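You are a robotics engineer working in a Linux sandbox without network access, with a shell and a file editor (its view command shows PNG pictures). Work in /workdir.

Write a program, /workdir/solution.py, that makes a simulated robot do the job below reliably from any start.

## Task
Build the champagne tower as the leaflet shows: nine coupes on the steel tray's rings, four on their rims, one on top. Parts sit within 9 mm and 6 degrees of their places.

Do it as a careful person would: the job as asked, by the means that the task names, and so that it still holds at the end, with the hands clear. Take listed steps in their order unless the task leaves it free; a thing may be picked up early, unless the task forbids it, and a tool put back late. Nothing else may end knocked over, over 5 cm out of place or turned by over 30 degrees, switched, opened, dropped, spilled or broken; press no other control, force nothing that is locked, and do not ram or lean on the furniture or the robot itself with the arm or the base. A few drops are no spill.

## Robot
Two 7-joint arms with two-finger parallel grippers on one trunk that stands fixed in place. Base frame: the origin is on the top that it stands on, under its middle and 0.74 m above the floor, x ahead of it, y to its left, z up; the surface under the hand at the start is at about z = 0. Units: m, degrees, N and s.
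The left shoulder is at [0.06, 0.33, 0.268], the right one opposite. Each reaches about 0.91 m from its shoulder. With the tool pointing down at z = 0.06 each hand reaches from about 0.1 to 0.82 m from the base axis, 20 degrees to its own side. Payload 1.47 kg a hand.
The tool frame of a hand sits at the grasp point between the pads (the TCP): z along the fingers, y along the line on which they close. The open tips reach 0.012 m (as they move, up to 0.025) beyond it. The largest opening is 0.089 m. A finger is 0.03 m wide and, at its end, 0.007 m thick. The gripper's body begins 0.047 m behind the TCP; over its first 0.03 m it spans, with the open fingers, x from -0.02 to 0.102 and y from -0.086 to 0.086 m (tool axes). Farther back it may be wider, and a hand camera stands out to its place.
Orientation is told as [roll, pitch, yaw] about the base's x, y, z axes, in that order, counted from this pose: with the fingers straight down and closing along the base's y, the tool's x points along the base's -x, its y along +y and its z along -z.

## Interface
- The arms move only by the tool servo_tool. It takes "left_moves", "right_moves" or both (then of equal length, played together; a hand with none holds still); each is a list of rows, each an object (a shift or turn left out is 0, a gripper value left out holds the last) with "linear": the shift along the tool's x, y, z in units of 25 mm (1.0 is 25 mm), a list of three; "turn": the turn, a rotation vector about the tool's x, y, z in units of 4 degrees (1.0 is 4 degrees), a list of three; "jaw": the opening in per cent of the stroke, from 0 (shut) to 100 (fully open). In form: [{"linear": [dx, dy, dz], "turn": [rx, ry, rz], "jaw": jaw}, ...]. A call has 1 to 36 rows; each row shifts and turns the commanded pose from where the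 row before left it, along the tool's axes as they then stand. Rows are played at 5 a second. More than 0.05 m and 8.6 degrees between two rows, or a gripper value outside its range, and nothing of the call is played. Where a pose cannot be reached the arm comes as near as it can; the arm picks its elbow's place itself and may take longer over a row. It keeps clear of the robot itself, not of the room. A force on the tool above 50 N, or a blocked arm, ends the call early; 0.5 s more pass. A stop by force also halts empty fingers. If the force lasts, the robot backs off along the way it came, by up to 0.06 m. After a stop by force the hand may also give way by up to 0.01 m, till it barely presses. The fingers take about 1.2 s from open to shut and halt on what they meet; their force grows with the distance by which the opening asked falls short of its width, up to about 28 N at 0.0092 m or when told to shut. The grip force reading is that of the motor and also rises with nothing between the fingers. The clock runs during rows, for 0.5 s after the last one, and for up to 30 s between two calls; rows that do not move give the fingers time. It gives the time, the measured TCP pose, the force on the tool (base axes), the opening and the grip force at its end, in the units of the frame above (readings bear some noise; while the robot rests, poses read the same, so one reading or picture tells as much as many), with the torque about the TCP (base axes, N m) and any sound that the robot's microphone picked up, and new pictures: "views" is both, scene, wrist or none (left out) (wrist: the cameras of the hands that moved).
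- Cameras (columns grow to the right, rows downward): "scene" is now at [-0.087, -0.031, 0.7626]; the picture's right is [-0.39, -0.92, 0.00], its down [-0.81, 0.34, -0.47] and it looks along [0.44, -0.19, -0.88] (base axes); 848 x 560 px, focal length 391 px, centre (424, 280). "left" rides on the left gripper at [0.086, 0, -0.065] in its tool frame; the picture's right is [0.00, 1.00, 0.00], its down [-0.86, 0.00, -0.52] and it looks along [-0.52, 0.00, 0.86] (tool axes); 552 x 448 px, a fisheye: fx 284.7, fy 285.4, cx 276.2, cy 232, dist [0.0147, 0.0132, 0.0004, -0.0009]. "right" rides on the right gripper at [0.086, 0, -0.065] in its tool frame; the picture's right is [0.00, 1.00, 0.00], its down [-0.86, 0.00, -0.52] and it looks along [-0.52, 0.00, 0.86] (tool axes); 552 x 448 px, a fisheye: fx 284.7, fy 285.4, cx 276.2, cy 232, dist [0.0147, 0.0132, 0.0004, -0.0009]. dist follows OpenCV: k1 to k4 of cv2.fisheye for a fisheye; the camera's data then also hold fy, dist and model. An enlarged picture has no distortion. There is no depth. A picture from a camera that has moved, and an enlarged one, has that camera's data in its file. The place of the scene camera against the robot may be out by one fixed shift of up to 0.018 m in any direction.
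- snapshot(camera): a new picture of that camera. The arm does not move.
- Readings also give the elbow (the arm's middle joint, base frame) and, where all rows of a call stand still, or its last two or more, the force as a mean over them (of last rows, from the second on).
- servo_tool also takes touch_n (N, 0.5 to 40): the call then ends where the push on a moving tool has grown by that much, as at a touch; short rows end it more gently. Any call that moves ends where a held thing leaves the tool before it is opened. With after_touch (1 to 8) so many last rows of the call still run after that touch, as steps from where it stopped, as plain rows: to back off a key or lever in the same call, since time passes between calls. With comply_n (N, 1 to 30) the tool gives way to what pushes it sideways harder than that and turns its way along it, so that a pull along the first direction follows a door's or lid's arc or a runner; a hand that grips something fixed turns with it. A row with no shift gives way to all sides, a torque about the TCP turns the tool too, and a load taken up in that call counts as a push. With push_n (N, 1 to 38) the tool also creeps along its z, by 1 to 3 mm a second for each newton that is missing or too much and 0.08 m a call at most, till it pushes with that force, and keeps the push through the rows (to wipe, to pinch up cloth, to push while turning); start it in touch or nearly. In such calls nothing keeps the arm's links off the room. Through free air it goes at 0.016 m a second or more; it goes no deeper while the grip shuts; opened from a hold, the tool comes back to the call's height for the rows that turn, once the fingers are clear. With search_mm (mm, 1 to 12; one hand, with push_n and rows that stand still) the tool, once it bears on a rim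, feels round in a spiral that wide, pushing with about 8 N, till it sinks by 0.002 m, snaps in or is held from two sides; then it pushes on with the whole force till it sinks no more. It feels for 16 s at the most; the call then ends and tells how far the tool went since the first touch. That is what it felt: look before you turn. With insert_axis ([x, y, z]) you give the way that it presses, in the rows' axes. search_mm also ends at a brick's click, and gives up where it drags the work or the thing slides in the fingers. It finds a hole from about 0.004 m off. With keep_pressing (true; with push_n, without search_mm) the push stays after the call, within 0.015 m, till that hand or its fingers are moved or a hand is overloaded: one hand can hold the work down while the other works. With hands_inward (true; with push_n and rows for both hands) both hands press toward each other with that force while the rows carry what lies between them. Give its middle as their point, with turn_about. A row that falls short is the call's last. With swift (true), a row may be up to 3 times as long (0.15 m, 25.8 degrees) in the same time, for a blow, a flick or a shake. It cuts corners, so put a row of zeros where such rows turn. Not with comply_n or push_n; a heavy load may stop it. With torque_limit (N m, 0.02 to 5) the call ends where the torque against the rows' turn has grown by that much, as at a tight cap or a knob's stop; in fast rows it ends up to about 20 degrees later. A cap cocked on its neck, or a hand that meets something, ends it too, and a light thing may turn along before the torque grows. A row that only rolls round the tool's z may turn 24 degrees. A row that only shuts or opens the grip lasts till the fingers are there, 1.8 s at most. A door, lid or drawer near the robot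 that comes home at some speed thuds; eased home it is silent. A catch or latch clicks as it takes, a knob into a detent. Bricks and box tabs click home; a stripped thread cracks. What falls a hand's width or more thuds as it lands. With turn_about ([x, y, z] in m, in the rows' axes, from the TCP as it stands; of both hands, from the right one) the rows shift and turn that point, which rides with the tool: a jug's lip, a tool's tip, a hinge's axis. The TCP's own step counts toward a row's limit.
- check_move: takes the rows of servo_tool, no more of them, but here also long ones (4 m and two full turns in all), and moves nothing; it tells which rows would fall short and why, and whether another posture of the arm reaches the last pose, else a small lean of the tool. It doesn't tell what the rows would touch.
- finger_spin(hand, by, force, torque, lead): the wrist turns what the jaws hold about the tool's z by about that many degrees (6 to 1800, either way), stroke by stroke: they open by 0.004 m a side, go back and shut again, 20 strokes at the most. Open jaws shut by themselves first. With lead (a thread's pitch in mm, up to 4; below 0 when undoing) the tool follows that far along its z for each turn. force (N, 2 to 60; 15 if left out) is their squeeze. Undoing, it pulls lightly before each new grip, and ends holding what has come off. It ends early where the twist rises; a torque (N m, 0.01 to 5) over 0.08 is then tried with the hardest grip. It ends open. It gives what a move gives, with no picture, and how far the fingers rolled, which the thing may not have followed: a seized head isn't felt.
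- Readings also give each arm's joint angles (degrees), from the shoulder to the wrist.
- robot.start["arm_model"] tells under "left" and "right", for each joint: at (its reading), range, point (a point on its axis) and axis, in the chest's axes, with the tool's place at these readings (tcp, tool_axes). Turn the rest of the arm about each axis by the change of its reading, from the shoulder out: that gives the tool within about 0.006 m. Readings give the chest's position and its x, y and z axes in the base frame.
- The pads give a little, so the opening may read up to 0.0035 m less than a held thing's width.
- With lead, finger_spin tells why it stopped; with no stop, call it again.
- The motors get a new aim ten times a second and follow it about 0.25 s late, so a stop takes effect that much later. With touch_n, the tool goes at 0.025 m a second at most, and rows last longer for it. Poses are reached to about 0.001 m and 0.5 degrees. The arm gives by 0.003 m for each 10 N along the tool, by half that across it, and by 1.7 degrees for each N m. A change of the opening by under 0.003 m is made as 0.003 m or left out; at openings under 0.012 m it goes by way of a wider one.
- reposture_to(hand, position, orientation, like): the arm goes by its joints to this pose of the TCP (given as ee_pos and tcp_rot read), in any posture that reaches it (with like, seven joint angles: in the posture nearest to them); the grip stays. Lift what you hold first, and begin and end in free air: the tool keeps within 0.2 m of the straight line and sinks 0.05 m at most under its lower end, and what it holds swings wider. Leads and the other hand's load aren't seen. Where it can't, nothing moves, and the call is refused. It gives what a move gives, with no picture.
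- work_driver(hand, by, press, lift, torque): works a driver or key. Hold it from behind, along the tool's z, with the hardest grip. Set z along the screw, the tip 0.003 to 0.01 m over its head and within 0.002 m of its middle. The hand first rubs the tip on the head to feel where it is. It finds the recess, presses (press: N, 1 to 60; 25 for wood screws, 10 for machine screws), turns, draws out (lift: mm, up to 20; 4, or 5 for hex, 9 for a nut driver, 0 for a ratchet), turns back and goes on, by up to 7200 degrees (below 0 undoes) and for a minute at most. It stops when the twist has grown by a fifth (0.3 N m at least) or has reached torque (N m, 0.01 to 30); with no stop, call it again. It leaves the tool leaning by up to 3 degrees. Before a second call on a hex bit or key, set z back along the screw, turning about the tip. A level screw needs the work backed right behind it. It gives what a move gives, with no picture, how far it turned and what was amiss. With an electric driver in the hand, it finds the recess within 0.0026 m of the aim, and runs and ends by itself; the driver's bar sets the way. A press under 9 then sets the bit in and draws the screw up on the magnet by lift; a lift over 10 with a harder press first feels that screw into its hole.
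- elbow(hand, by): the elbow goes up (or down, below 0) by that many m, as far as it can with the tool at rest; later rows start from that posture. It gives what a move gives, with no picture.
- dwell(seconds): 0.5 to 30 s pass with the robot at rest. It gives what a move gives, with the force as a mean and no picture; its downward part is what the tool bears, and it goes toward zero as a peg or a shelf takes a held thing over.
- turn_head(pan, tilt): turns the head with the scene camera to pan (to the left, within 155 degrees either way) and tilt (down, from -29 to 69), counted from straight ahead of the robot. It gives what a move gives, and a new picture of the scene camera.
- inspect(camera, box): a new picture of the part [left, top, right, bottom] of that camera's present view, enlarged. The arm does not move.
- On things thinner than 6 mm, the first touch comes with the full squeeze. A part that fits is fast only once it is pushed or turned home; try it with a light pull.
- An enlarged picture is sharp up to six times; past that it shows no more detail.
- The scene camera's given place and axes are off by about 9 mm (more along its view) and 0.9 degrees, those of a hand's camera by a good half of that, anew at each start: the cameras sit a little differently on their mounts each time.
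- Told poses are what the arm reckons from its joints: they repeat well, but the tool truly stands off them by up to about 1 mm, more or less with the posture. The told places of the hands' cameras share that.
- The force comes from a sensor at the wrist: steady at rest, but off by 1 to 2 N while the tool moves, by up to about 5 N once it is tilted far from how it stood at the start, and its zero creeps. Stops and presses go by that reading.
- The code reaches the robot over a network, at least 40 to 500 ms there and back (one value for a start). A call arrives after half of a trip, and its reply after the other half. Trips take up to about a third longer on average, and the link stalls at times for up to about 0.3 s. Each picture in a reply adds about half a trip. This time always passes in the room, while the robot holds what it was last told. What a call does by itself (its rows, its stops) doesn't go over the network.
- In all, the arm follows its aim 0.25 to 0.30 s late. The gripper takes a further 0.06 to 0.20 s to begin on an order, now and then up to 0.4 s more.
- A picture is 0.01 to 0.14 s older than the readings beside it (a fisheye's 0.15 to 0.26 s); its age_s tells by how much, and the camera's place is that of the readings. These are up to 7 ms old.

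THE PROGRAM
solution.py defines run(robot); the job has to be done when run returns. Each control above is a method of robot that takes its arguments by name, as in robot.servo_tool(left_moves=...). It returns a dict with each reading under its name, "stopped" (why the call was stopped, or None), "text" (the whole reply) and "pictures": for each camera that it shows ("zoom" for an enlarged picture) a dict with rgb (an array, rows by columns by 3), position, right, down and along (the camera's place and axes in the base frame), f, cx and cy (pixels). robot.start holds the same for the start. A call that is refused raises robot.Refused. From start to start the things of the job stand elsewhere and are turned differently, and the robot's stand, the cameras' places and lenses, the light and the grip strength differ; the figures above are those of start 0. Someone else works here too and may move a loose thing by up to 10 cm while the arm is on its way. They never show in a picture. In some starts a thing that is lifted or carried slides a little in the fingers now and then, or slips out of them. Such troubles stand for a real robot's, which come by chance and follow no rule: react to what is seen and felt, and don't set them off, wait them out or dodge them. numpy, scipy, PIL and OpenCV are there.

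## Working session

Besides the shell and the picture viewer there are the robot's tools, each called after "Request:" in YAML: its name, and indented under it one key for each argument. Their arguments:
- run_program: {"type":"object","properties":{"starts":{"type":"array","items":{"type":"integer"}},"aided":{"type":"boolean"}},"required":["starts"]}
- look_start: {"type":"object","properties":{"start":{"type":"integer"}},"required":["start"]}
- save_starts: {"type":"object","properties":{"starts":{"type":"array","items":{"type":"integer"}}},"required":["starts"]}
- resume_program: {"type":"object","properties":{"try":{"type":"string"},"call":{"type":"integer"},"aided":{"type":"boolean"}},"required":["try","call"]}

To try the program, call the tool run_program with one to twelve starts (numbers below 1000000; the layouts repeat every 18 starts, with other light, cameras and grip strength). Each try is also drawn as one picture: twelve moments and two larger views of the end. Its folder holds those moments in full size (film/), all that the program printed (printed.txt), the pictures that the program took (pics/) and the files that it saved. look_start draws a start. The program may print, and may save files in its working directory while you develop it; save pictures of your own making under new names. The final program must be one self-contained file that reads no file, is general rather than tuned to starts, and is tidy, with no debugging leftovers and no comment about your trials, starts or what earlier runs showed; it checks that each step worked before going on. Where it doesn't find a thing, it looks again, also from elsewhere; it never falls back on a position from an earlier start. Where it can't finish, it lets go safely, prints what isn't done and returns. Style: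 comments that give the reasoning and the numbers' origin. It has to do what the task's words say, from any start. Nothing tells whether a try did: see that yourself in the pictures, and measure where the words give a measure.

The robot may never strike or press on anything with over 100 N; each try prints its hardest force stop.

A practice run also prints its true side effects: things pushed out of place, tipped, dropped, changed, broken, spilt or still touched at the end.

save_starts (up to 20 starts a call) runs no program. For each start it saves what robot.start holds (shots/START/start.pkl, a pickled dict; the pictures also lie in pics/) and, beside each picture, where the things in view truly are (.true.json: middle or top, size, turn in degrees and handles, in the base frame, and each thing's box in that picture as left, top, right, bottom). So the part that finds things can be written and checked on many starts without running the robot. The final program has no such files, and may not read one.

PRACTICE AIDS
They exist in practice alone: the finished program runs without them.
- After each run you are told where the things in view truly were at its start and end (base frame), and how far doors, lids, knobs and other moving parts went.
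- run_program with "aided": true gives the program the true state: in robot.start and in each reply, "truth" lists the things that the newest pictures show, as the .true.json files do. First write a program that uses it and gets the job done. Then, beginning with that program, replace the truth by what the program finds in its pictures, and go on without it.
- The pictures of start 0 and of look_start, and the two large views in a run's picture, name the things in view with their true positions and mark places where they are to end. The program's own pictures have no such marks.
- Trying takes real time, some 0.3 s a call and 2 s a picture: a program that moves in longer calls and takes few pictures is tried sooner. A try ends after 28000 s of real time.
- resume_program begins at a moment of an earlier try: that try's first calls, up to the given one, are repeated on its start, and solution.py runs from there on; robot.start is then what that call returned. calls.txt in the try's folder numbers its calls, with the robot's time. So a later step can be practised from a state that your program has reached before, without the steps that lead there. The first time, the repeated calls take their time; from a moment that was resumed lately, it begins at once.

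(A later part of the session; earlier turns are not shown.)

View /tmp/m.png

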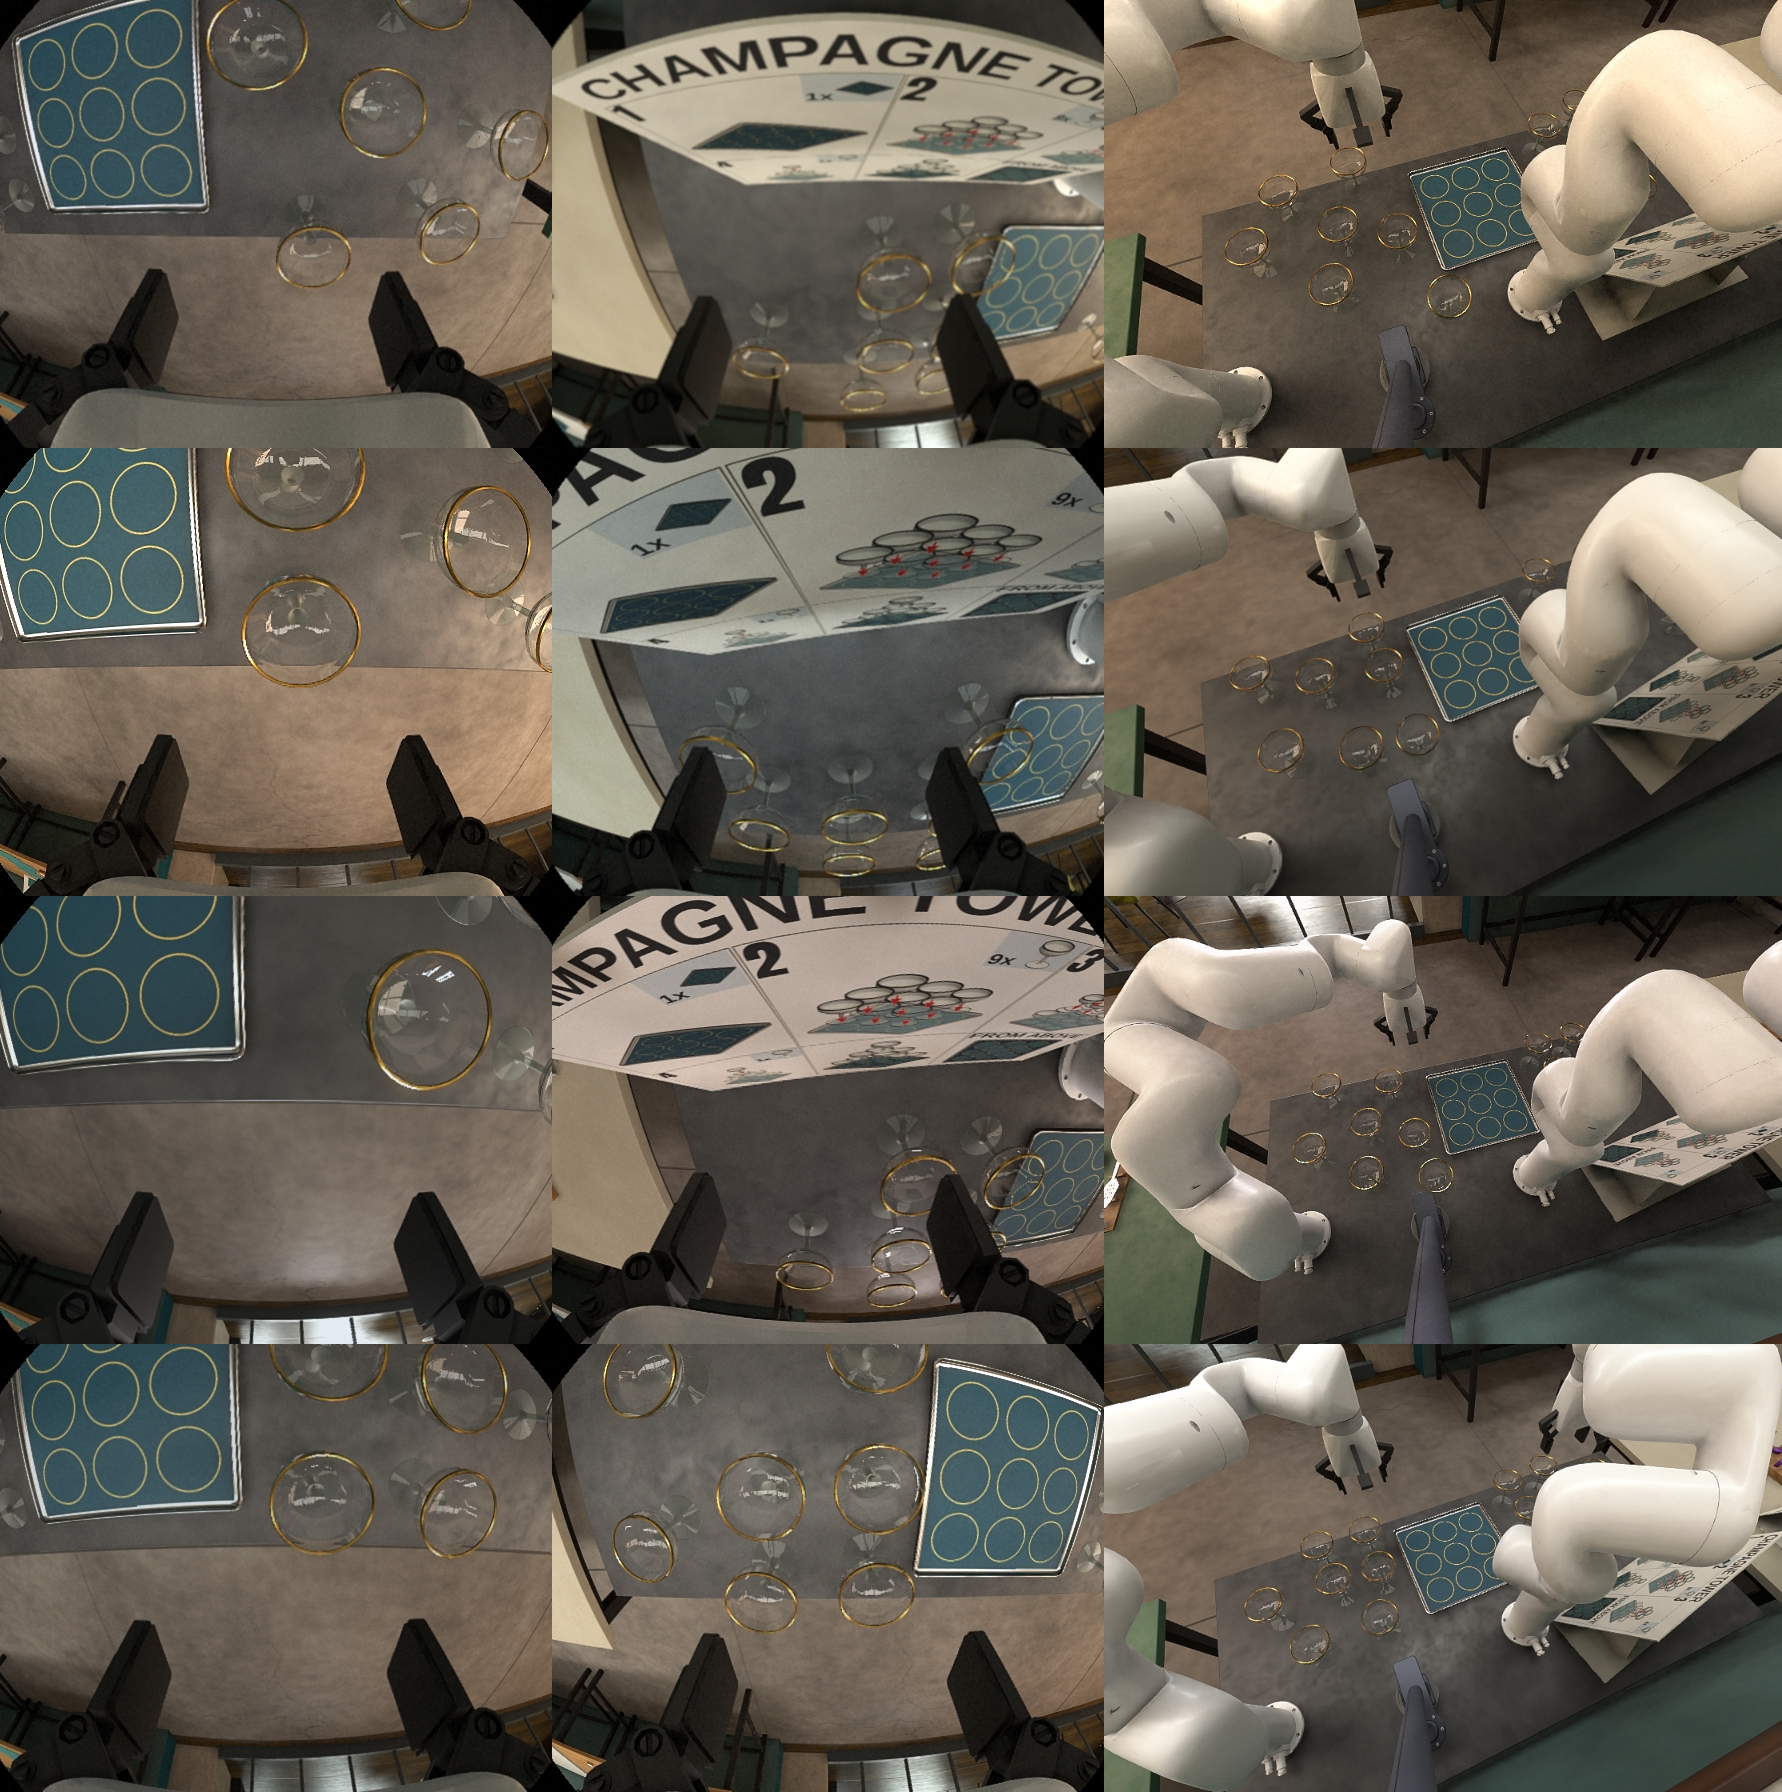

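```bash
mkdir -p /workdir/dev; cd /workdir; cat > dev/base.py <<'E'
import numpy as np, cv2, pickle
from scipy.spatial.transform import Rotation as Rot
R0=np.diag([-1.,1.,-1.])
def rpy(r,p,y): return Rot.from_euler('xyz',[r,p,y],degrees=True).as_matrix()@R0
def pose(rep,h): return np.array(rep[h+'_ee_pos'],float), rpy(*rep[h+'_tcp_rot'])
def rows_to(p0,Ra,p1,Rb,step=0.04,ang=7.,jaw=None,nmin=1):
    rv=Rot.from_matrix(Ra.T@Rb).as_rotvec()
    n=max(nmin,int(np.ceil(max(np.linalg.norm(p1-p0)/step,np.degrees(np.linalg.norm(rv))/ang))))
    out=[];R=Ra.copy();dR=Rot.from_rotvec(rv/n).as_matrix()
    for i in range(n):
        r={'linear':list(map(float,R.T@(p1-p0)/n/0.025)),'turn':list(map(float,np.degrees(rv/n)/4))}
        if jaw is not None: r['jaw']=jaw
        out.append(r);R=R@dR
    return out
class B:
    def __init__(s,robot): s.r=robot;s.last=robot.start;s.n=0
    def go(s,h,p,R=None,jaw=None,step=0.04,ang=7.,nmin=1,**kw):
        p0,Ra=pose(s.last,h)
        rows=rows_to(p0,Ra,np.array(p,float),Ra if R is None else R,step,ang,jaw,nmin)
        for i in range(0,len(rows),36):
            s.last=s.r.servo_tool(**{h+'_moves':rows[i:i+36]},**kw)
        l=s.last
        print('go',h,np.round(p,4),'->',l[h+'_ee_pos'],l[h+'_tcp_rot'],'F',l[h+'_ft_force'],'T',l[h+'_wrist_torque'],'gap',l[h+'_finger_gap'],l[h+'_grasp_force'],l[h+'_joint angles'],'t',l['t'],l['stopped'])
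        return l
    def keep(s,name,rep):
        pickle.dump(rep,open(name+'.pkl','wb'))
E
cat dev/base.py > solution.py; cat >> solution.py <<'E'
def run(robot):
    b=B(robot)
    b.go('right',[0.07,-0.73,0.40])
    b.go('right',[0.33,-0.66,0.36],rpy(0,0,-90))
    r=b.go('right',[0.30,-0.66,0.26],rpy(0,20,-179),views='both')
    print(r['text'])
    robot.inspect(camera='right',box=[60,20,500,400])
    robot.inspect(camera='right',box=[60,60,290,260])
    robot.inspect(camera='right',box=[270,60,500,260])
    # side view of the left coupes
    b.go('left',[0.45,0.2,0.28])
    r=robot.turn_head(pan=-30,tilt=55)
    print(r['text'])
    b.go('left',[0.45,0.36,0.25],rpy(0,0,-90))
    r=b.go('left',[0.45,0.30,0.10],rpy(0,-50,-90),views='both')
    robot.inspect(camera='left',box=[176,100,376,300])
    c=robot.check_move(left_moves=[{'linear':[0,0,40]}])
    print(c)
E
```

```text
(no output)
```

Request:
run_program:
  starts: [0]
  aided: true

```text
start 0: the program ran to its end; ended at 14 s after 12 calls; force stops 0; side effects: none; picture: runs/003_start0/film.png
truly, at the start (base frame, m): square steel tray middle [0.335, -0.3, 0.007], turned 90.0 degrees; gold-rimmed coupe middle [0.224, 0.25, 0.055], turned -16.0 degrees; gold-rimmed coupe middle [0.205, 0.084, 0.055], turned 165.0 degrees; gold-rimmed coupe middle [0.333, 0.037, 0.055], turned -180.0 degrees; gold-rimmed coupe middle [0.452, 0.136, 0.055], turned 83.0 degrees; gold-rimmed coupe middle [0.059, -0.16, 0.055], turned -137.0 degrees; gold-rimmed coupe middle [0.335, -0.068, 0.055], turned -48.0 degrees; gold-rimmed coupe middle [0.463, -0.082, 0.055], turned -3.0 degrees; gold-rimmed coupe middle [0.321, -0.814, 0.055], turned 149.0 degrees; gold-rimmed coupe middle [0.212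, -0.677, 0.055], turned 52.0 degrees; gold-rimmed coupe middle [0.335, -0.65, 0.055], turned 100.0 degrees; gold-rimmed coupe middle [0.468, -0.706, 0.055], turned 6.0 degrees; gold-rimmed coupe middle [0.199, -0.537, 0.055], turned 174.0 degrees; gold-rimmed coupe middle [0.335, -0.532, 0.055], turned -149.0 degrees; gold-rimmed coupe middle [0.461, -0.529, 0.055], turned -112.0 degrees; leaflet middle [0.027, -0.655, 0.133], turned 91.0 degrees
truly, at the end (base frame, m): square steel tray middle [0.335, -0.3, 0.007], turned 90.0 degrees; gold-rimmed coupe middle [0.224, 0.25, 0.055], turned -16.0 degrees; gold-rimmed coupe middle [0.205, 0.084, 0.055], turned 165.0 degrees; gold-rimmed coupe middle [0.333, 0.037, 0.055], turned -180.0 degrees; gold-rimmed coupe middle [0.452, 0.136, 0.055], turned 83.0 degrees; gold-rimmed coupe middle [0.059, -0.16, 0.055], turned -137.0 degrees; gold-rimmed coupe middle [0.335, -0.068, 0.055], turned -48.0 degrees; gold-rimmed coupe middle [0.463, -0.082, 0.055], turned -3.0 degrees; gold-rimmed coupe middle [0.321, -0.814, 0.055], turned 149.0 degrees; gold-rimmed coupe middle [0.212, -0.677, 0.055], turned 52.0 degrees; gold-rimmed coupe middle [0.335, -0.65, 0.055], turned 100.0 degrees; gold-rimmed coupe middle [0.468, -0.706, 0.055], turned 6.0 degrees; gold-rimmed coupe middle [0.199, -0.537, 0.055], turned 174.0 degrees; gold-rimmed coupe middle [0.335, -0.532, 0.055], turned -149.0 degrees; gold-rimmed coupe middle [0.461, -0.529, 0.055], turned -112.0 degrees; leaflet middle [0.027, -0.655, 0.133], turned 91.0 degrees
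end (1 is at the shoulder); short by 0.991 m and 0.0 degrees; no clear posture reaches the last pose from here)', 'truth': [{'name': 'square steel tray', 'centre': [0.335, -0.3, 0.007], 'size': [0.31, 0.31, 0.014], 'yaw': 90.0, 'tilt': 0, 'foot_top_z': [0.0, 0.014]}, {'name': 'gold-rimmed coupe', 'centre': [0.224, 0.25, 0.055], 'size': [0.088, 0.088, 0.111], 'yaw': -16.0, 'tilt': 0, 'foot_top_z': [0.0, 0.111]}, {'name': 'gold-rimmed coupe', 'centre': [0.205, 0.084, 0.055], 'size': [0.088, 0.088, 0.111], 'yaw': 165.0, 'tilt': 0, 'foot_top_z': [0.0, 0.111]}, {'name': 'gold-rimmed coupe', 'centre': [0.333, 0.037, 0.055], 'size': [0.088, 0.088, 0.111], 'yaw': -180.0, 'tilt': 0, 'foot_top_z': [0.0, 0.111]}, {'name': 'gold-rimmed coupe', 'centre': [0.452, 0.136, 0.055], 'size': [0.088, 0.088, 0.111], 'yaw': 83.0, 'tilt': 0, 'foot_top_z': [0.0, 0.111]}, {'name': 'gold-rimmed coupe', 'centre': [0.059, -0.16, 0.055], 'size': [0.088, 0.088, 0.111], 'yaw': -137.0, 'tilt': 0, 'foot_top_z': [0.0, 0.111]}, {'name': 'gold-rimmed coupe', 'centre': [0.335, -0.068, 0.055], 'size': [0.088, 0.088, 0.111], 'yaw': -48.0, 'tilt': 0, 'foot_top_z': [0.0, 0.111]}, {'name': 'gold-rimmed coupe', 'centre': [0.463, -0.082, 0.055], 'size': [0.088, 0.088, 0.111], 'yaw': -3.0, 'tilt': 0, 'foot_top_z': [0.0, 0.111]}, {'name': 'gold-rimmed coupe', 'centre': [0.321, -0.814, 0.055], 'size': [0.088, 0.088, 0.111], 'yaw': 149.0, 'tilt': 0, 'foot_top_z': [0.0, 0.111]}, {'name': 'gold-rimmed coupe', 'centre': [0.212, -0.677, 0.055], 'size': [0.088, 0.088, 0.111], 'yaw': 52.0, 'tilt': 0, 'foot_top_z': [0.0, 0.111]}, {'name': 'gold-rimmed coupe', 'centre': [0.335, -0.65, 0.055], 'size': [0.088, 0.088, 0.111], 'yaw': 100.0, 'tilt': 0, 'foot_top_z': [0.0, 0.111]}, {'name': 'gold-rimmed coupe', 'centre': [0.468, -0.706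, 0.055], 'size': [0.088, 0.088, 0.111], 'yaw': 6.0, 'tilt': 0, 'foot_top_z': [0.0, 0.111]}, {'name': 'gold-rimmed coupe', 'centre': [0.199, -0.537, 0.055], 'size': [0.088, 0.088, 0.111], 'yaw': 174.0, 'tilt': 0, 'foot_top_z': [0.0, 0.111]}, {'name': 'gold-rimmed coupe', 'centre': [0.335, -0.532, 0.055], 'size': [0.088, 0.088, 0.111], 'yaw': -149.0, 'tilt': 0, 'foot_top_z': [0.0, 0.111]}, {'name': 'gold-rimmed coupe', 'centre': [0.461, -0.529, 0.055], 'size': [0.088, 0.088, 0.111], 'yaw': -112.0, 'tilt': 0, 'foot_top_z': [0.0, 0.111]}, {'name': 'leaflet', 'centre': [0.027, -0.655, 0.133], 'size': [0.42, 0.193, 0.265], 'yaw': 91.0, 'tilt': 0, 'foot_top_z': [0.0, 0.265]}], 'pictures': {}}
```

```bash
cd /workdir; ls runs/003_start0 runs/003_start0/pics; cut -c1-600 runs/003_start0/printed.txt; cat runs/003_start0/calls.txt | cut -c1-200
```

```text
runs/003_start0:
calls.txt
film
film.png
pics
printed.txt
solution.py

runs/003_start0/pics:
000_left.json
000_left.png
000_right.json
000_right.png
000_scene.json
000_scene.png
004_right.json
004_right.png
004_scene.json
004_scene.png
005_zoom.json
005_zoom.png
006_zoom.json
006_zoom.png
007_zoom.json
007_zoom.png
009_scene.json
009_scene.png
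011_left.json
011_left.png
011_scene.json
011_scene.png
012_zoom.json
012_zoom.png
go right [ 0.07 -0.73  0.4 ] -> [0.0701, -0.7292, 0.3999] [0.0, 0.1, 0.0] F [-0.1, 0.2, -0.2] T [-0.01, -0.02, -0.01] gap 0.0887 0.0 [-86.5, -13.7, -1.7, 103.0, -0.5, 90.6, 91.9] t 1.2 None
go right [ 0.33 -0.66  0.36] -> [0.3299, -0.6608, 0.3614] [0.0, -0.2, -90.0] F [-0.1, 0.0, 0.1] T [0.01, -0.01, 0.0] gap 0.0887 0.0 [-157.5, -60.2, 57.5, 100.7, 51.9, 111.2, 175.5] t 5.3 None
go right [ 0.3  -0.66  0.26] -> [0.3231, -0.659, 0.3452] [2.0, 2.5, -102.4] F [0.0, 0.2, -0.1] T [-0.02, 0.0, -0.01] gap 0.0887 0.1 [-175.4, -81.1, 45.2, 101.5, 69.8, 133.2, 175.1] t 6.5 None
t: 6.5
left_ee_pos: [0.4624, -0.0026, 0.2789]
left_tcp_rot: [0.0, 0.0, 0.0]
left_ft_force: [-0.1, 0.0, -0.3]
left_wrist_torque: [0.0, -0.01, 0.0]
left_finger_gap: 0.0887
left_grasp_force: 0.0
left_joint angles: [32.5, 8.7, 7.6, 98.0, -1.1, 73.4, -139.6]
left_elbow: [0.1371, 0.2728, 0.5501]
right_ee_pos: [0.3231, -0.659, 0.3452]
right_tcp_rot: [2.0, 2.5, -102.4]
right_ft_force: [0.0, 0.2, -0.1]
right_wrist_torque: [-0.02, 0.0, -0.01]
right_finger_gap: 0.0887
right_grasp_force: 0.1
right_joint angles: [-175.4, -81.1, 45.2, 101.5, 69.8, 133.2, 175.1]
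right_elbow: [0.3461, -0.344, 0.3501]
right hand out of reach, approached as far as the arm can: row 3 (row 3: joint 1, 7 at its end (1 is at the shoulder); short by 0.007 m and 7.0 degrees)
right joints allow a turn about the tool's z of: [0.0, -360.0]
chest position: [-0.0, 0.0001, 0.2678]
chest axes: [[1.0, 0.0, 0.0], [0.0, 1.0, 0.0], [0.0, 0.0, 1.0]]
head pan, tilt: [-23.0, 61.7]
go left [0.45 0.2  0.28] -> [0.4505, 0.1998, 0.2804] [0.0, 0.1, 0.0] F [0.0, 0.0, -0.1] T [-0.01, 0.0, 0.0] gap 0.0887 0.0 [21.6, -12.7, -2.9, 121.7, -0.6, 71.0, -161.0] t 9.4 None
t: 10.5
left_ee_pos: [0.4505, 0.1998, 0.2804]
left_tcp_rot: [0.0, 0.0, 0.0]
left_ft_force: [-0.1, 0.1, 0.0]
left_wrist_torque: [-0.02, -0.01, 0.0]
left_finger_gap: 0.0887
left_grasp_force: 0.0
left_joint angles: [21.6, -12.8, -2.9, 121.7, -0.6, 71.0, -161.0]
left_elbow: [0.0479, 0.3369, 0.5651]
right_ee_pos: [0.3231, -0.6593, 0.3454]
right_tcp_rot: [2.0, 2.6, -102.4]
right_ft_force: [0.1, -0.1, 0.1]
right_wrist_torque: [0.01, 0.02, -0.01]
right_finger_gap: 0.0887
right_grasp_force: 0.0
right_joint angles: [-175.4, -80.9, 45.4, 101.4, 69.8, 133.2, 175.1]
right_elbow: [0.346, -0.344, 0.351]
chest position: [-0.0, 0.0001, 0.2678]
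chest axes: [[1.0, 0.0, 0.0], [0.0, 1.0, 0.0], [0.0, 0.0, 1.0]]
head pan, tilt: [-29.9, 55.0]
go left [0.45 0.36 0.25] -> [0.4503, 0.3133, 0.2567] [-0.1, -0.3, -64.6] F [0.3, 0.5, -0.1] T [-0.06, 0.04, 0.02] gap 0.0887 0.0 [142.4, -114.5, -27.0, 119.0, -85.7, 155.2, -175.5] t 13.2 None
go left [0.45 0.3  0.1 ] -> [0.4499, 0.3142, 0.2586] [0.2, -0.1, -64.4] F [0.0, 0.2, 0.1] T [-0.03, -0.01, 0.0] gap 0.0887 0.1 [142.3, -114.0, -27.1, 118.8, -85.5, 155.2, -175.4] t 14.2 None
{'stopped': None, 'text': 'left hand would fall short: row 1 (row 1: joint 2, 7 at its end (1 is at the shoulder); short by 0.991 m and 0.0 degrees; no clear posture reaches the last pose from here)', 'left hand would fall short': 'row 1 (row 1: joint 2, 7 at its end (1 is at the shoulder); short by 0.991 m and 0.0 degrees; no clear posture reaches the last pose from here)', 'truth': [{'name': 'square steel tray', 'centre': [0.335, -0.3, 0.007], 'size': [0.31, 0.31, 0.014], 'yaw': 90.0, 'tilt': 0, 'foot_top_z': [0.0, 0.014]}, {'name': 'gold-rimmed coupe', 'centre': [0.224, 0.25, 0.055], 'size'
1 1.2 s servo_tool
2 5.3 s servo_tool
3 6.5 s servo_tool
4 6.6 s inspect
5 6.7 s inspect
6 6.8 s inspect
7 9.4 s servo_tool
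8 10.5 s turn_head
9 13.2 s servo_tool
10 14.2 s servo_tool
11 14.3 s inspect
12 14.4 s check_move
```

View /workdir/runs/003_start0/film.png

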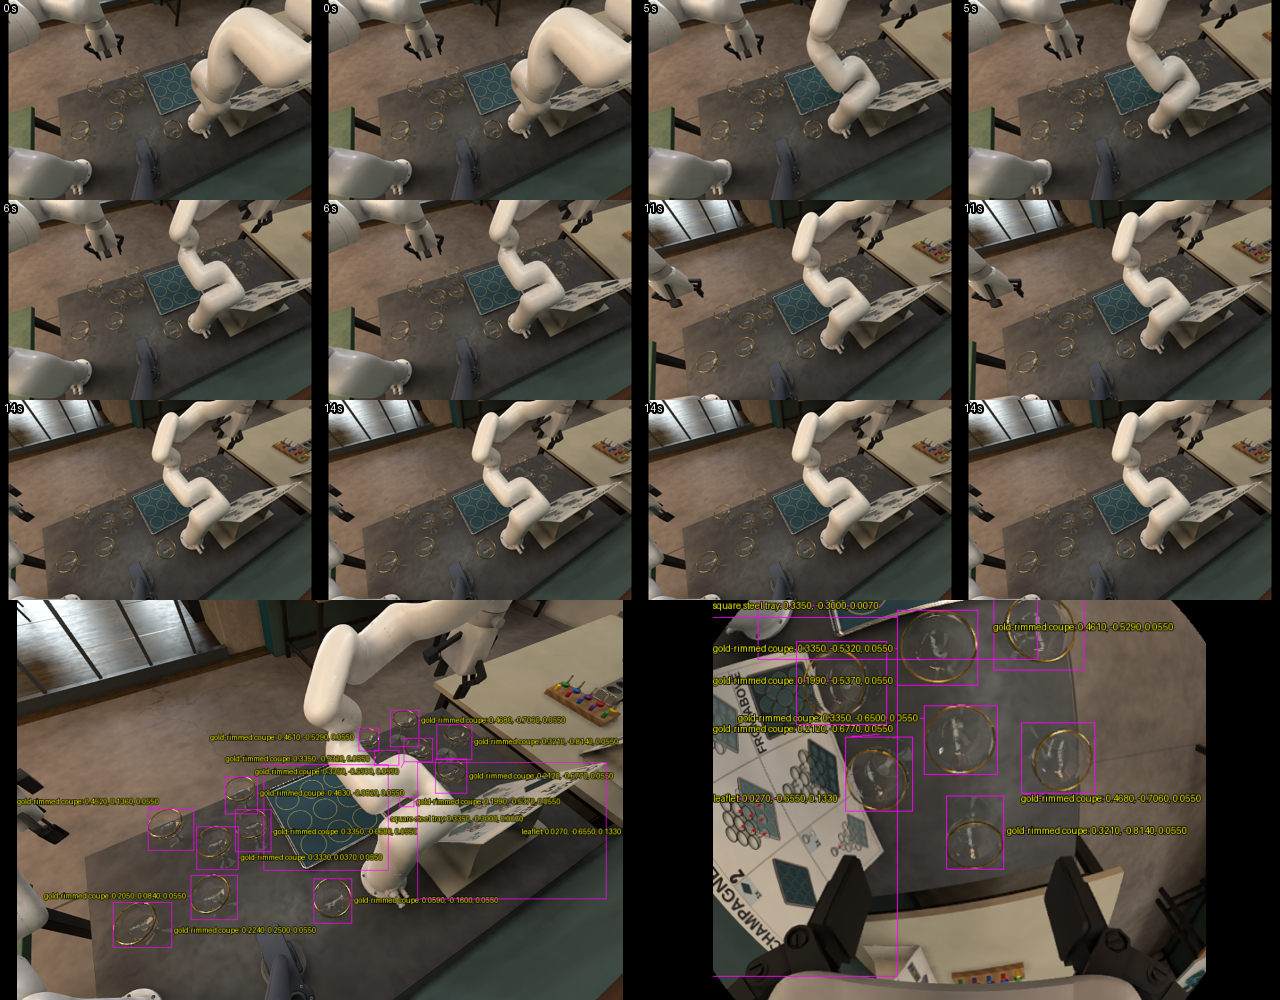

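```bash
cd /workdir; cat > dev/kin.py <<'E'
import numpy as np, pickle
from scipy.spatial.transform import Rotation as Rot
class Kin:
    def __init__(s,start,h):
        m=start['arm_model'][h];s.q0=np.array(m['at']);s.rng=np.array(m['range'])
        s.P=np.array(m['point'])+start['chest position'];s.A=np.array(m['axis']);s.A/=np.linalg.norm(s.A,axis=1)[:,None]
        s.tcp=np.array(m['tcp'])+start['chest position'];s.R=np.array(m['tool_axes']).T
    def fk(s,q):
        R=np.eye(3);t=np.zeros(3);P=[];A=[]
        for i in range(7):
            p=R@s.P[i]+t;a=R@s.A[i];P.append(p);A.append(a)
            Q=Rot.from_rotvec(a*np.radians(q[i]-s.q0[i])).as_matrix()
            R=Q@R;t=Q@(t-p)+p
        return R@s.tcp+t,R@s.R,np.array(P),np.array(A)
    def ik(s,p,R,q,it=100):
        q=np.array(q,float)
        for k in range(it):
            pp,RR,P,A=s.fk(q)
            e=np.r_[p-pp,0.3*Rot.from_matrix(R@RR.T).as_rotvec()]
            if np.linalg.norm(e)<1e-5: break
            J=np.vstack([np.cross(A,pp-P).T,0.3*A.T])
            d=J.T@np.linalg.solve(J@J.T+1e-4*np.eye(6),e)
            d*=min(1,0.2/np.abs(d).max())
            q=np.clip(q+np.degrees(d),s.rng[:,0],s.rng[:,1])
        return q,np.linalg.norm(e)
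E
cat > /tmp/k.py <<'E'
import sys;sys.path.insert(0,'dev')
from kin import *;from base import *
np.set_printoptions(precision=3,suppress=True)
st=pickle.load(open('shots/0/start.pkl','rb'))
K={h:Kin(st,h) for h in('left','right')}
print(K['right'].fk([-157.5, -60.2, 57.5, 100.7, 51.9, 111.2, 175.5])[:2])
for h in K:
    p,R,P,A=K[h].fk(np.zeros(7));print(h,p,R,P,A,sep='\n')
def path(h,q,poses):
    p0,Ra=K[h].fk(q)[:2]
    for p,R in poses:
        rv=Rot.from_matrix(Ra.T@R).as_rotvec();p=np.array(p)
        for t in np.linspace(0,1,20): q,e=K[h].ik(p0+(p-p0)*t,Ra@Rot.from_rotvec(rv*t).as_matrix(),q)
        print(p,q,e,K[h].fk(q)[2][[3,4]].ravel());p0,Ra=p,R
path('right',K['right'].q0,[([.07,-.73,.4],rpy(0,0,0)),([.33,-.66,.36],rpy(0,0,90)),([.33,-.66,.30],rpy(0,20,179))])
path('left',K['left'].q0,[([.45,.2,.28],rpy(0,0,90)),([.55,.36,.25],rpy(0,0,179)),([.55,.36,.2],rpy(0,0,-90)),([.5,.3,.12],rpy(0,-55,-90))])
E
python3 /tmp/k.py
```

```text
(array([ 0.33 , -0.661,  0.361]), array([[ 0.001,  1.   ,  0.   ],
       [ 1.   , -0.001, -0.005],
       [-0.005,  0.   , -1.   ]]))
left
[-0.041  0.33   1.15 ]
[[-1. -0. -0.]
 [ 0. -1.  0.]
 [-0.  0.  1.]]
[[ 0.06   0.33   0.268]
 [ 0.06   0.33   0.268]
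 [ 0.06   0.33   0.561]
 [ 0.113  0.33   0.561]
 [ 0.035  0.33   0.903]
 [ 0.035  0.33   0.903]
 [-0.041  0.33   1.   ]]
[[ 0.  0. -1.]
 [ 0.  1.  0.]
 [-0.  0. -1.]
 [ 0.  1.  0.]
 [ 0. -0. -1.]
 [-0.  1. -0.]
 [ 0. -0. -1.]]
right
[-0.041 -0.33   1.15 ]
[[-1. -0. -0.]
 [ 0. -1.  0.]
 [-0.  0.  1.]]
[[ 0.06  -0.33   0.268]
 [ 0.06  -0.33   0.268]
 [ 0.06  -0.33   0.561]
 [ 0.112 -0.33   0.561]
 [ 0.035 -0.33   0.903]
 [ 0.035 -0.33   0.903]
 [-0.041 -0.33   1.   ]]
[[ 0.  0.  1.]
 [-0.  1.  0.]
 [-0.  0.  1.]
 [-0.  1. -0.]
 [-0.  0.  1.]
 [ 0.  1. -0.]
 [-0.  0.  1.]]
[ 0.07 -0.73  0.4 ] [-87.667 -13.489  -0.758 102.773  -0.176  90.721  91.604] 2.9861874154000674e-07 [ 0.059 -0.313  0.565  0.068 -0.654  0.647]
[ 0.33 -0.66  0.36] [-65.11  -10.112  12.835 105.824   2.249  84.05   37.31 ] 9.934434030734548e-07 [ 0.07  -0.324  0.565  0.284 -0.6    0.607]
[ 0.33 -0.66  0.3 ] [-52.406 -19.135  -5.518 128.567  17.11   60.393 -63.967] 1.2660965201817865e-06 [ 0.028 -0.296  0.562  0.215 -0.59   0.52 ]
[0.45 0.2  0.28] [ 20.452 -12.833  -1.813 121.863  -0.424  70.97  -71.181] 3.4302083990812756e-07 [0.048 0.337 0.565 0.378 0.224 0.527]
[0.55 0.36 0.25] [  6.493   3.318 -10.232 109.426   0.642  67.315  -4.973] 5.861944921293938e-07 [0.129 0.332 0.557 0.474 0.355 0.497]
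[0.55 0.36 0.2 ] [  9.331   5.728 -13.244 115.013   1.526  59.426  85.373] 1.5380727294990325e-07 [0.141 0.329 0.554 0.474 0.354 0.447]
[0.5  0.3  0.12] [ -7.146  18.89  -13.079 122.559  56.503  76.824  36.134] 1.1337551444666493e-06 [0.201 0.36  0.529 0.455 0.467 0.312]
```

```bash
cd /workdir; cat dev/base.py > solution.py; cat >> solution.py <<'E'
def run(robot):
    b=B(robot)
    b.go('right',[0.07,-0.73,0.40])
    b.go('right',[0.33,-0.66,0.36],rpy(0,0,90))
    r=b.go('right',[0.30,-0.66,0.26],rpy(0,-20,179),views='wrist')
    robot.inspect(camera='right',box=[80,60,470,380])
    # side view of the left coupes
    b.go('left',[0.45,0.2,0.28],rpy(0,0,90))
    b.go('left',[0.55,0.36,0.25],rpy(0,0,179))
    b.go('left',[0.50,0.36,0.22],rpy(0,0,-90))
    r=b.go('left',[0.46,0.27,0.11],rpy(0,-56,-90),views='wrist')
    robot.inspect(camera='left',box=[196,150,376,300])
    r=b.go('left',[0.46,0.27,0.145],rpy(0,-56,-90),views='wrist')
    robot.inspect(camera='left',box=[196,180,376,330])
    b.go('left',[0.46,0.27,0.25],rpy(0,-56,-90))
    # gripper seen by the other hand
    b.go('right',[0.36,-0.4,0.3],rpy(0,0,179))
    b.go('right',[0.46,0.05,0.22],rpy(0,0,-90))
    b.go('left',[0.46,0.27,0.28],rpy(0,-56,-90),views='wrist')
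    robot.inspect(camera='left',box=[176,120,376,300])
    b.go('right',[0.46,0.05,0.22],rpy(0,0,-90),jaw=20,nmin=8)
    robot.inspect(camera='left',box=[176,120,376,300])
    b.go('right',[0.46,0.05,0.22],rpy(0,0,-90),jaw=0,nmin=5)
    robot.inspect(camera='left',box=[176,120,376,300])
    b.go('right',[0.46,0.05,0.22],rpy(0,0,179),jaw=20)
    robot.inspect(camera='left',box=[176,120,376,300])
    robot.snapshot(camera='right')
E
```

```text
(no output)
```

Request:
run_program:
  starts: [0]

```text
start 0: the program ran to its end; ended at 39 s after 23 calls; force stops 0; side effects: none; picture: runs/004_start0/film.png
truly, at the start (base frame, m): square steel tray middle [0.335, -0.3, 0.007], turned 90.0 degrees; gold-rimmed coupe middle [0.224, 0.25, 0.055], turned -16.0 degrees; gold-rimmed coupe middle [0.205, 0.084, 0.055], turned 165.0 degrees; gold-rimmed coupe middle [0.333, 0.037, 0.055], turned -180.0 degrees; gold-rimmed coupe middle [0.452, 0.136, 0.055], turned 83.0 degrees; gold-rimmed coupe middle [0.059, -0.16, 0.055], turned -137.0 degrees; gold-rimmed coupe middle [0.335, -0.068, 0.055], turned -48.0 degrees; gold-rimmed coupe middle [0.463, -0.082, 0.055], turned -3.0 degrees; gold-rimmed coupe middle [0.321, -0.814, 0.055], turned 149.0 degrees; gold-rimmed coupe middle [0.212, -0.677, 0.055], turned 52.0 degrees; gold-rimmed coupe middle [0.335, -0.65, 0.055], turned 100.0 degrees; gold-rimmed coupe middle [0.468, -0.706, 0.055], turned 6.0 degrees; gold-rimmed coupe middle [0.199, -0.537, 0.055], turned 174.0 degrees; gold-rimmed coupe middle [0.335, -0.532, 0.055], turned -149.0 degrees; gold-rimmed coupe middle [0.461, -0.529, 0.055], turned -112.0 degrees; leaflet middle [0.027, -0.655, 0.133], turned 91.0 degrees
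truly, at the end (base frame, m): square steel tray middle [0.335, -0.3, 0.007], turned 90.0 degrees; gold-rimmed coupe middle [0.224, 0.25, 0.055], turned -16.0 degrees; gold-rimmed coupe middle [0.205, 0.084, 0.055], turned 165.0 degrees; gold-rimmed coupe middle [0.333, 0.037, 0.055], turned -180.0 degrees; gold-rimmed coupe middle [0.452, 0.136, 0.055], turned 83.0 degrees; gold-rimmed coupe middle [0.059, -0.16, 0.055], turned -137.0 degrees; gold-rimmed coupe middle [0.335, -0.068, 0.055], turned -48.0 degrees; gold-rimmed coupe middle [0.463, -0.082, 0.055], turned -3.0 degrees; gold-rimmed coupe middle [0.321, -0.814, 0.055], turned 149.0 degrees; gold-rimmed coupe middle [0.212, -0.677, 0.055], turned 52.0 degrees; gold-rimmed coupe middle [0.335, -0.65, 0.055], turned 100.0 degrees; gold-rimmed coupe middle [0.468, -0.706, 0.055], turned 6.0 degrees; gold-rimmed coupe middle [0.199, -0.537, 0.055], turned 174.0 degrees; gold-rimmed coupe middle [0.335, -0.532, 0.055], turned -149.0 degrees; gold-rimmed coupe middle [0.461, -0.529, 0.055], turned -112.0 degrees
.0, 0.0] T [0.0, -0.01, 0.0] gap 0.0887 0.0 [-61.2, -10.1, 9.4, 105.9, 1.5, 83.8, 37.9] t 4.4 None
go right [ 0.3  -0.66  0.26] -> [0.2991, -0.6597, 0.2598] [-0.3, -20.0, 178.9] F [-0.2, 0.2, -0.2] T [-0.04, 0.0, 0.0] gap 0.0887 0.1 [-53.9, -1.8, 7.8, 112.9, -13.7, 83.7, -41.7] t 7.6 None
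go left [0.45 0.2  0.28] -> [0.4499, 0.1997, 0.28] [0.2, 0.1, 90.1] F [0.4, -0.4, -0.2] T [0.06, 0.05, 0.01] gap 0.0887 0.0 [19.5, -12.7, -1.1, 121.8, 0.0, 71.1, -71.4] t 10.9 None
go left [0.55 0.36 0.25] -> [0.5509, 0.3603, 0.2505] [0.1, 0.0, 179.1] F [-0.1, -0.4, 0.4] T [0.06, 0.0, 0.0] gap 0.0887 0.0 [5.2, 3.5, -9.1, 109.1, 0.7, 67.5, -5.0] t 14.1 None
go left [0.5  0.36 0.22] -> [0.4998, 0.3599, 0.2197] [0.2, 0.2, -90.0] F [0.2, 0.1, -0.2] T [-0.01, 0.03, 0.0] gap 0.0887 0.1 [4.2, -5.1, -7.8, 124.0, -1.0, 60.8, 86.9] t 17.4 None
go left [0.46 0.27 0.11] -> [0.4595, 0.2698, 0.1105] [0.2, -56.0, -90.6] F [-0.5, -0.9, -1.0] T [-0.08, -0.04, 0.13] gap 0.0887 0.1 [-3.1, 13.7, -14.5, 132.5, 59.0, 73.7, 32.8] t 19.8 None
go left [0.46  0.27  0.145] -> [0.46, 0.2705, 0.1458] [0.1, -56.0, -90.0] F [-0.3, -1.0, -0.6] T [-0.07, -0.03, 0.11] gap 0.0887 0.0 [-3.0, 8.5, -15.0, 132.6, 56.8, 75.4, 37.6] t 20.7 None
go left [0.46 0.27 0.25] -> [0.4599, 0.27, 0.2495] [0.1, -55.9, -90.0] F [-0.1, -1.1, -1.0] T [-0.08, -0.02, 0.09] gap 0.0887 0.1 [-3.4, -3.3, -15.3, 128.8, 51.5, 83.1, 51.1] t 22.0 None
go right [ 0.36 -0.4   0.3 ] -> [0.3591, -0.3992, 0.2997] [0.2, 0.0, 178.9] F [0.1, -0.2, 0.0] T [0.03, 0.02, 0.0] gap 0.0887 0.0 [-44.6, -37.8, 23.6, 135.2, 14.2, 80.4, -26.8] t 24.0 None
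go right [0.46 0.05 0.22] -> [0.4595, 0.0491, 0.2207] [0.1, 0.1, -90.0] F [0.0, 0.0, 0.1] T [-0.01, 0.0, 0.0] gap 0.0887 0.0 [-6.4, 27.4, 60.8, 97.3, -25.3, 70.3, -29.6] t 28.2 None
go left [0.46 0.27 0.28] -> [0.4605, 0.2703, 0.2801] [-0.1, -55.7, -89.7] F [-0.1, -1.0, -0.9] T [-0.1, -0.02, 0.1] gap 0.0887 0.0 [-3.5, -5.6, -15.3, 126.3, 50.4, 85.8, 55.1] t 29.0 None
go right [0.46 0.05 0.22] -> [0.4602, 0.051, 0.2196] [0.1, 0.0, -90.0] F [-0.1, -0.1, 0.0] T [0.02, -0.01, -0.01] gap 0.0177 0.0 [-5.8, 27.9, 60.5, 96.9, -25.6, 70.4, -29.4] t 33.1 None
go right [0.46 0.05 0.22] -> [0.46, 0.0501, 0.2206] [0.1, 0.1, -90.0] F [0.1, 0.0, -0.1] T [0.0, 0.02, 0.0] gap 0.0 22.6 [-6.1, 27.6, 60.6, 97.0, -25.4, 70.4, -29.5] t 35.2 None
go right [0.46 0.05 0.22] -> [0.4601, 0.0502, 0.2203] [0.1, -0.3, 179.3] F [0.1, 0.1, -0.2] T [-0.01, 0.0, 0.0] gap 0.0181 0.0 [7.2, 21.0, 42.6, 97.1, -15.0, 68.0, 54.3] t 38.6 None
```

```bash
cd /workdir/runs/004_start0/pics; ls; python3 -c "
import cv2,glob,numpy as np
for f in sorted(glob.glob('*zoom.png')): print(f,cv2.imread(f).shape)
"; cat 0*5_zoom.json
```

```text
000_left.json
000_left.png
000_right.json
000_right.png
000_scene.json
000_scene.png
003_right.json
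003_right.png
005_zoom.json
005_zoom.png
010_left.json
010_left.png
012_zoom.json
012_zoom.png
013_left.json
013_left.png
014_zoom.json
014_zoom.png
019_left.json
019_left.png
020_zoom.json
020_zoom.png
022_zoom.json
022_zoom.png
025_zoom.json
025_zoom.png
027_zoom.json
027_zoom.png
028_right.json
028_right.png
005_zoom.png (552, 552, 3)
012_zoom.png (552, 552, 3)
014_zoom.png (552, 552, 3)
020_zoom.png (552, 552, 3)
022_zoom.png (552, 552, 3)
025_zoom.png (552, 552, 3)
027_zoom.png (552, 552, 3)
{"position": [0.4028, -0.6615, 0.2911], "right": [-0.0196, -0.9998, -0.0069], "down": [-0.6259, 0.0069, 0.7798], "along": [-0.7796, 0.0196, -0.626], "f": 295.1, "cx": 278.1, "cy": 296.9, "age_s": 0.196}{"position": [0.4602, 0.3712, 0.2452], "right": [1.0, 0.0028, -0.0029], "down": [0.003, -0.0546, 0.9985], "along": [0.0027, -0.9985, -0.0546], "f": 716.2, "cx": 276.2, "cy": 339.4, "age_s": 0.181}
```

```bash
cd /workdir/runs/004_start0/pics; python3 -c "
import cv2,glob,numpy as np
z=[cv2.imread(f) for f in sorted(glob.glob('*zoom.png'))]
cv2.imwrite('/tmp/a.png',np.hstack([cv2.resize(z[0],None,fx=1.5,fy=1.5,interpolation=cv2.INTER_CUBIC),cv2.resize(z[1],None,fx=1.5,fy=1.5,interpolation=cv2.INTER_CUBIC)]))
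cv2.imwrite('/tmp/b.png',np.vstack([np.hstack(z[2:5]),np.hstack(z[5:7]+[cv2.copyMakeBorder(cv2.imread('028_right.png'),0,104,0,0,0)])]))
"
```

```text
(no output)
```

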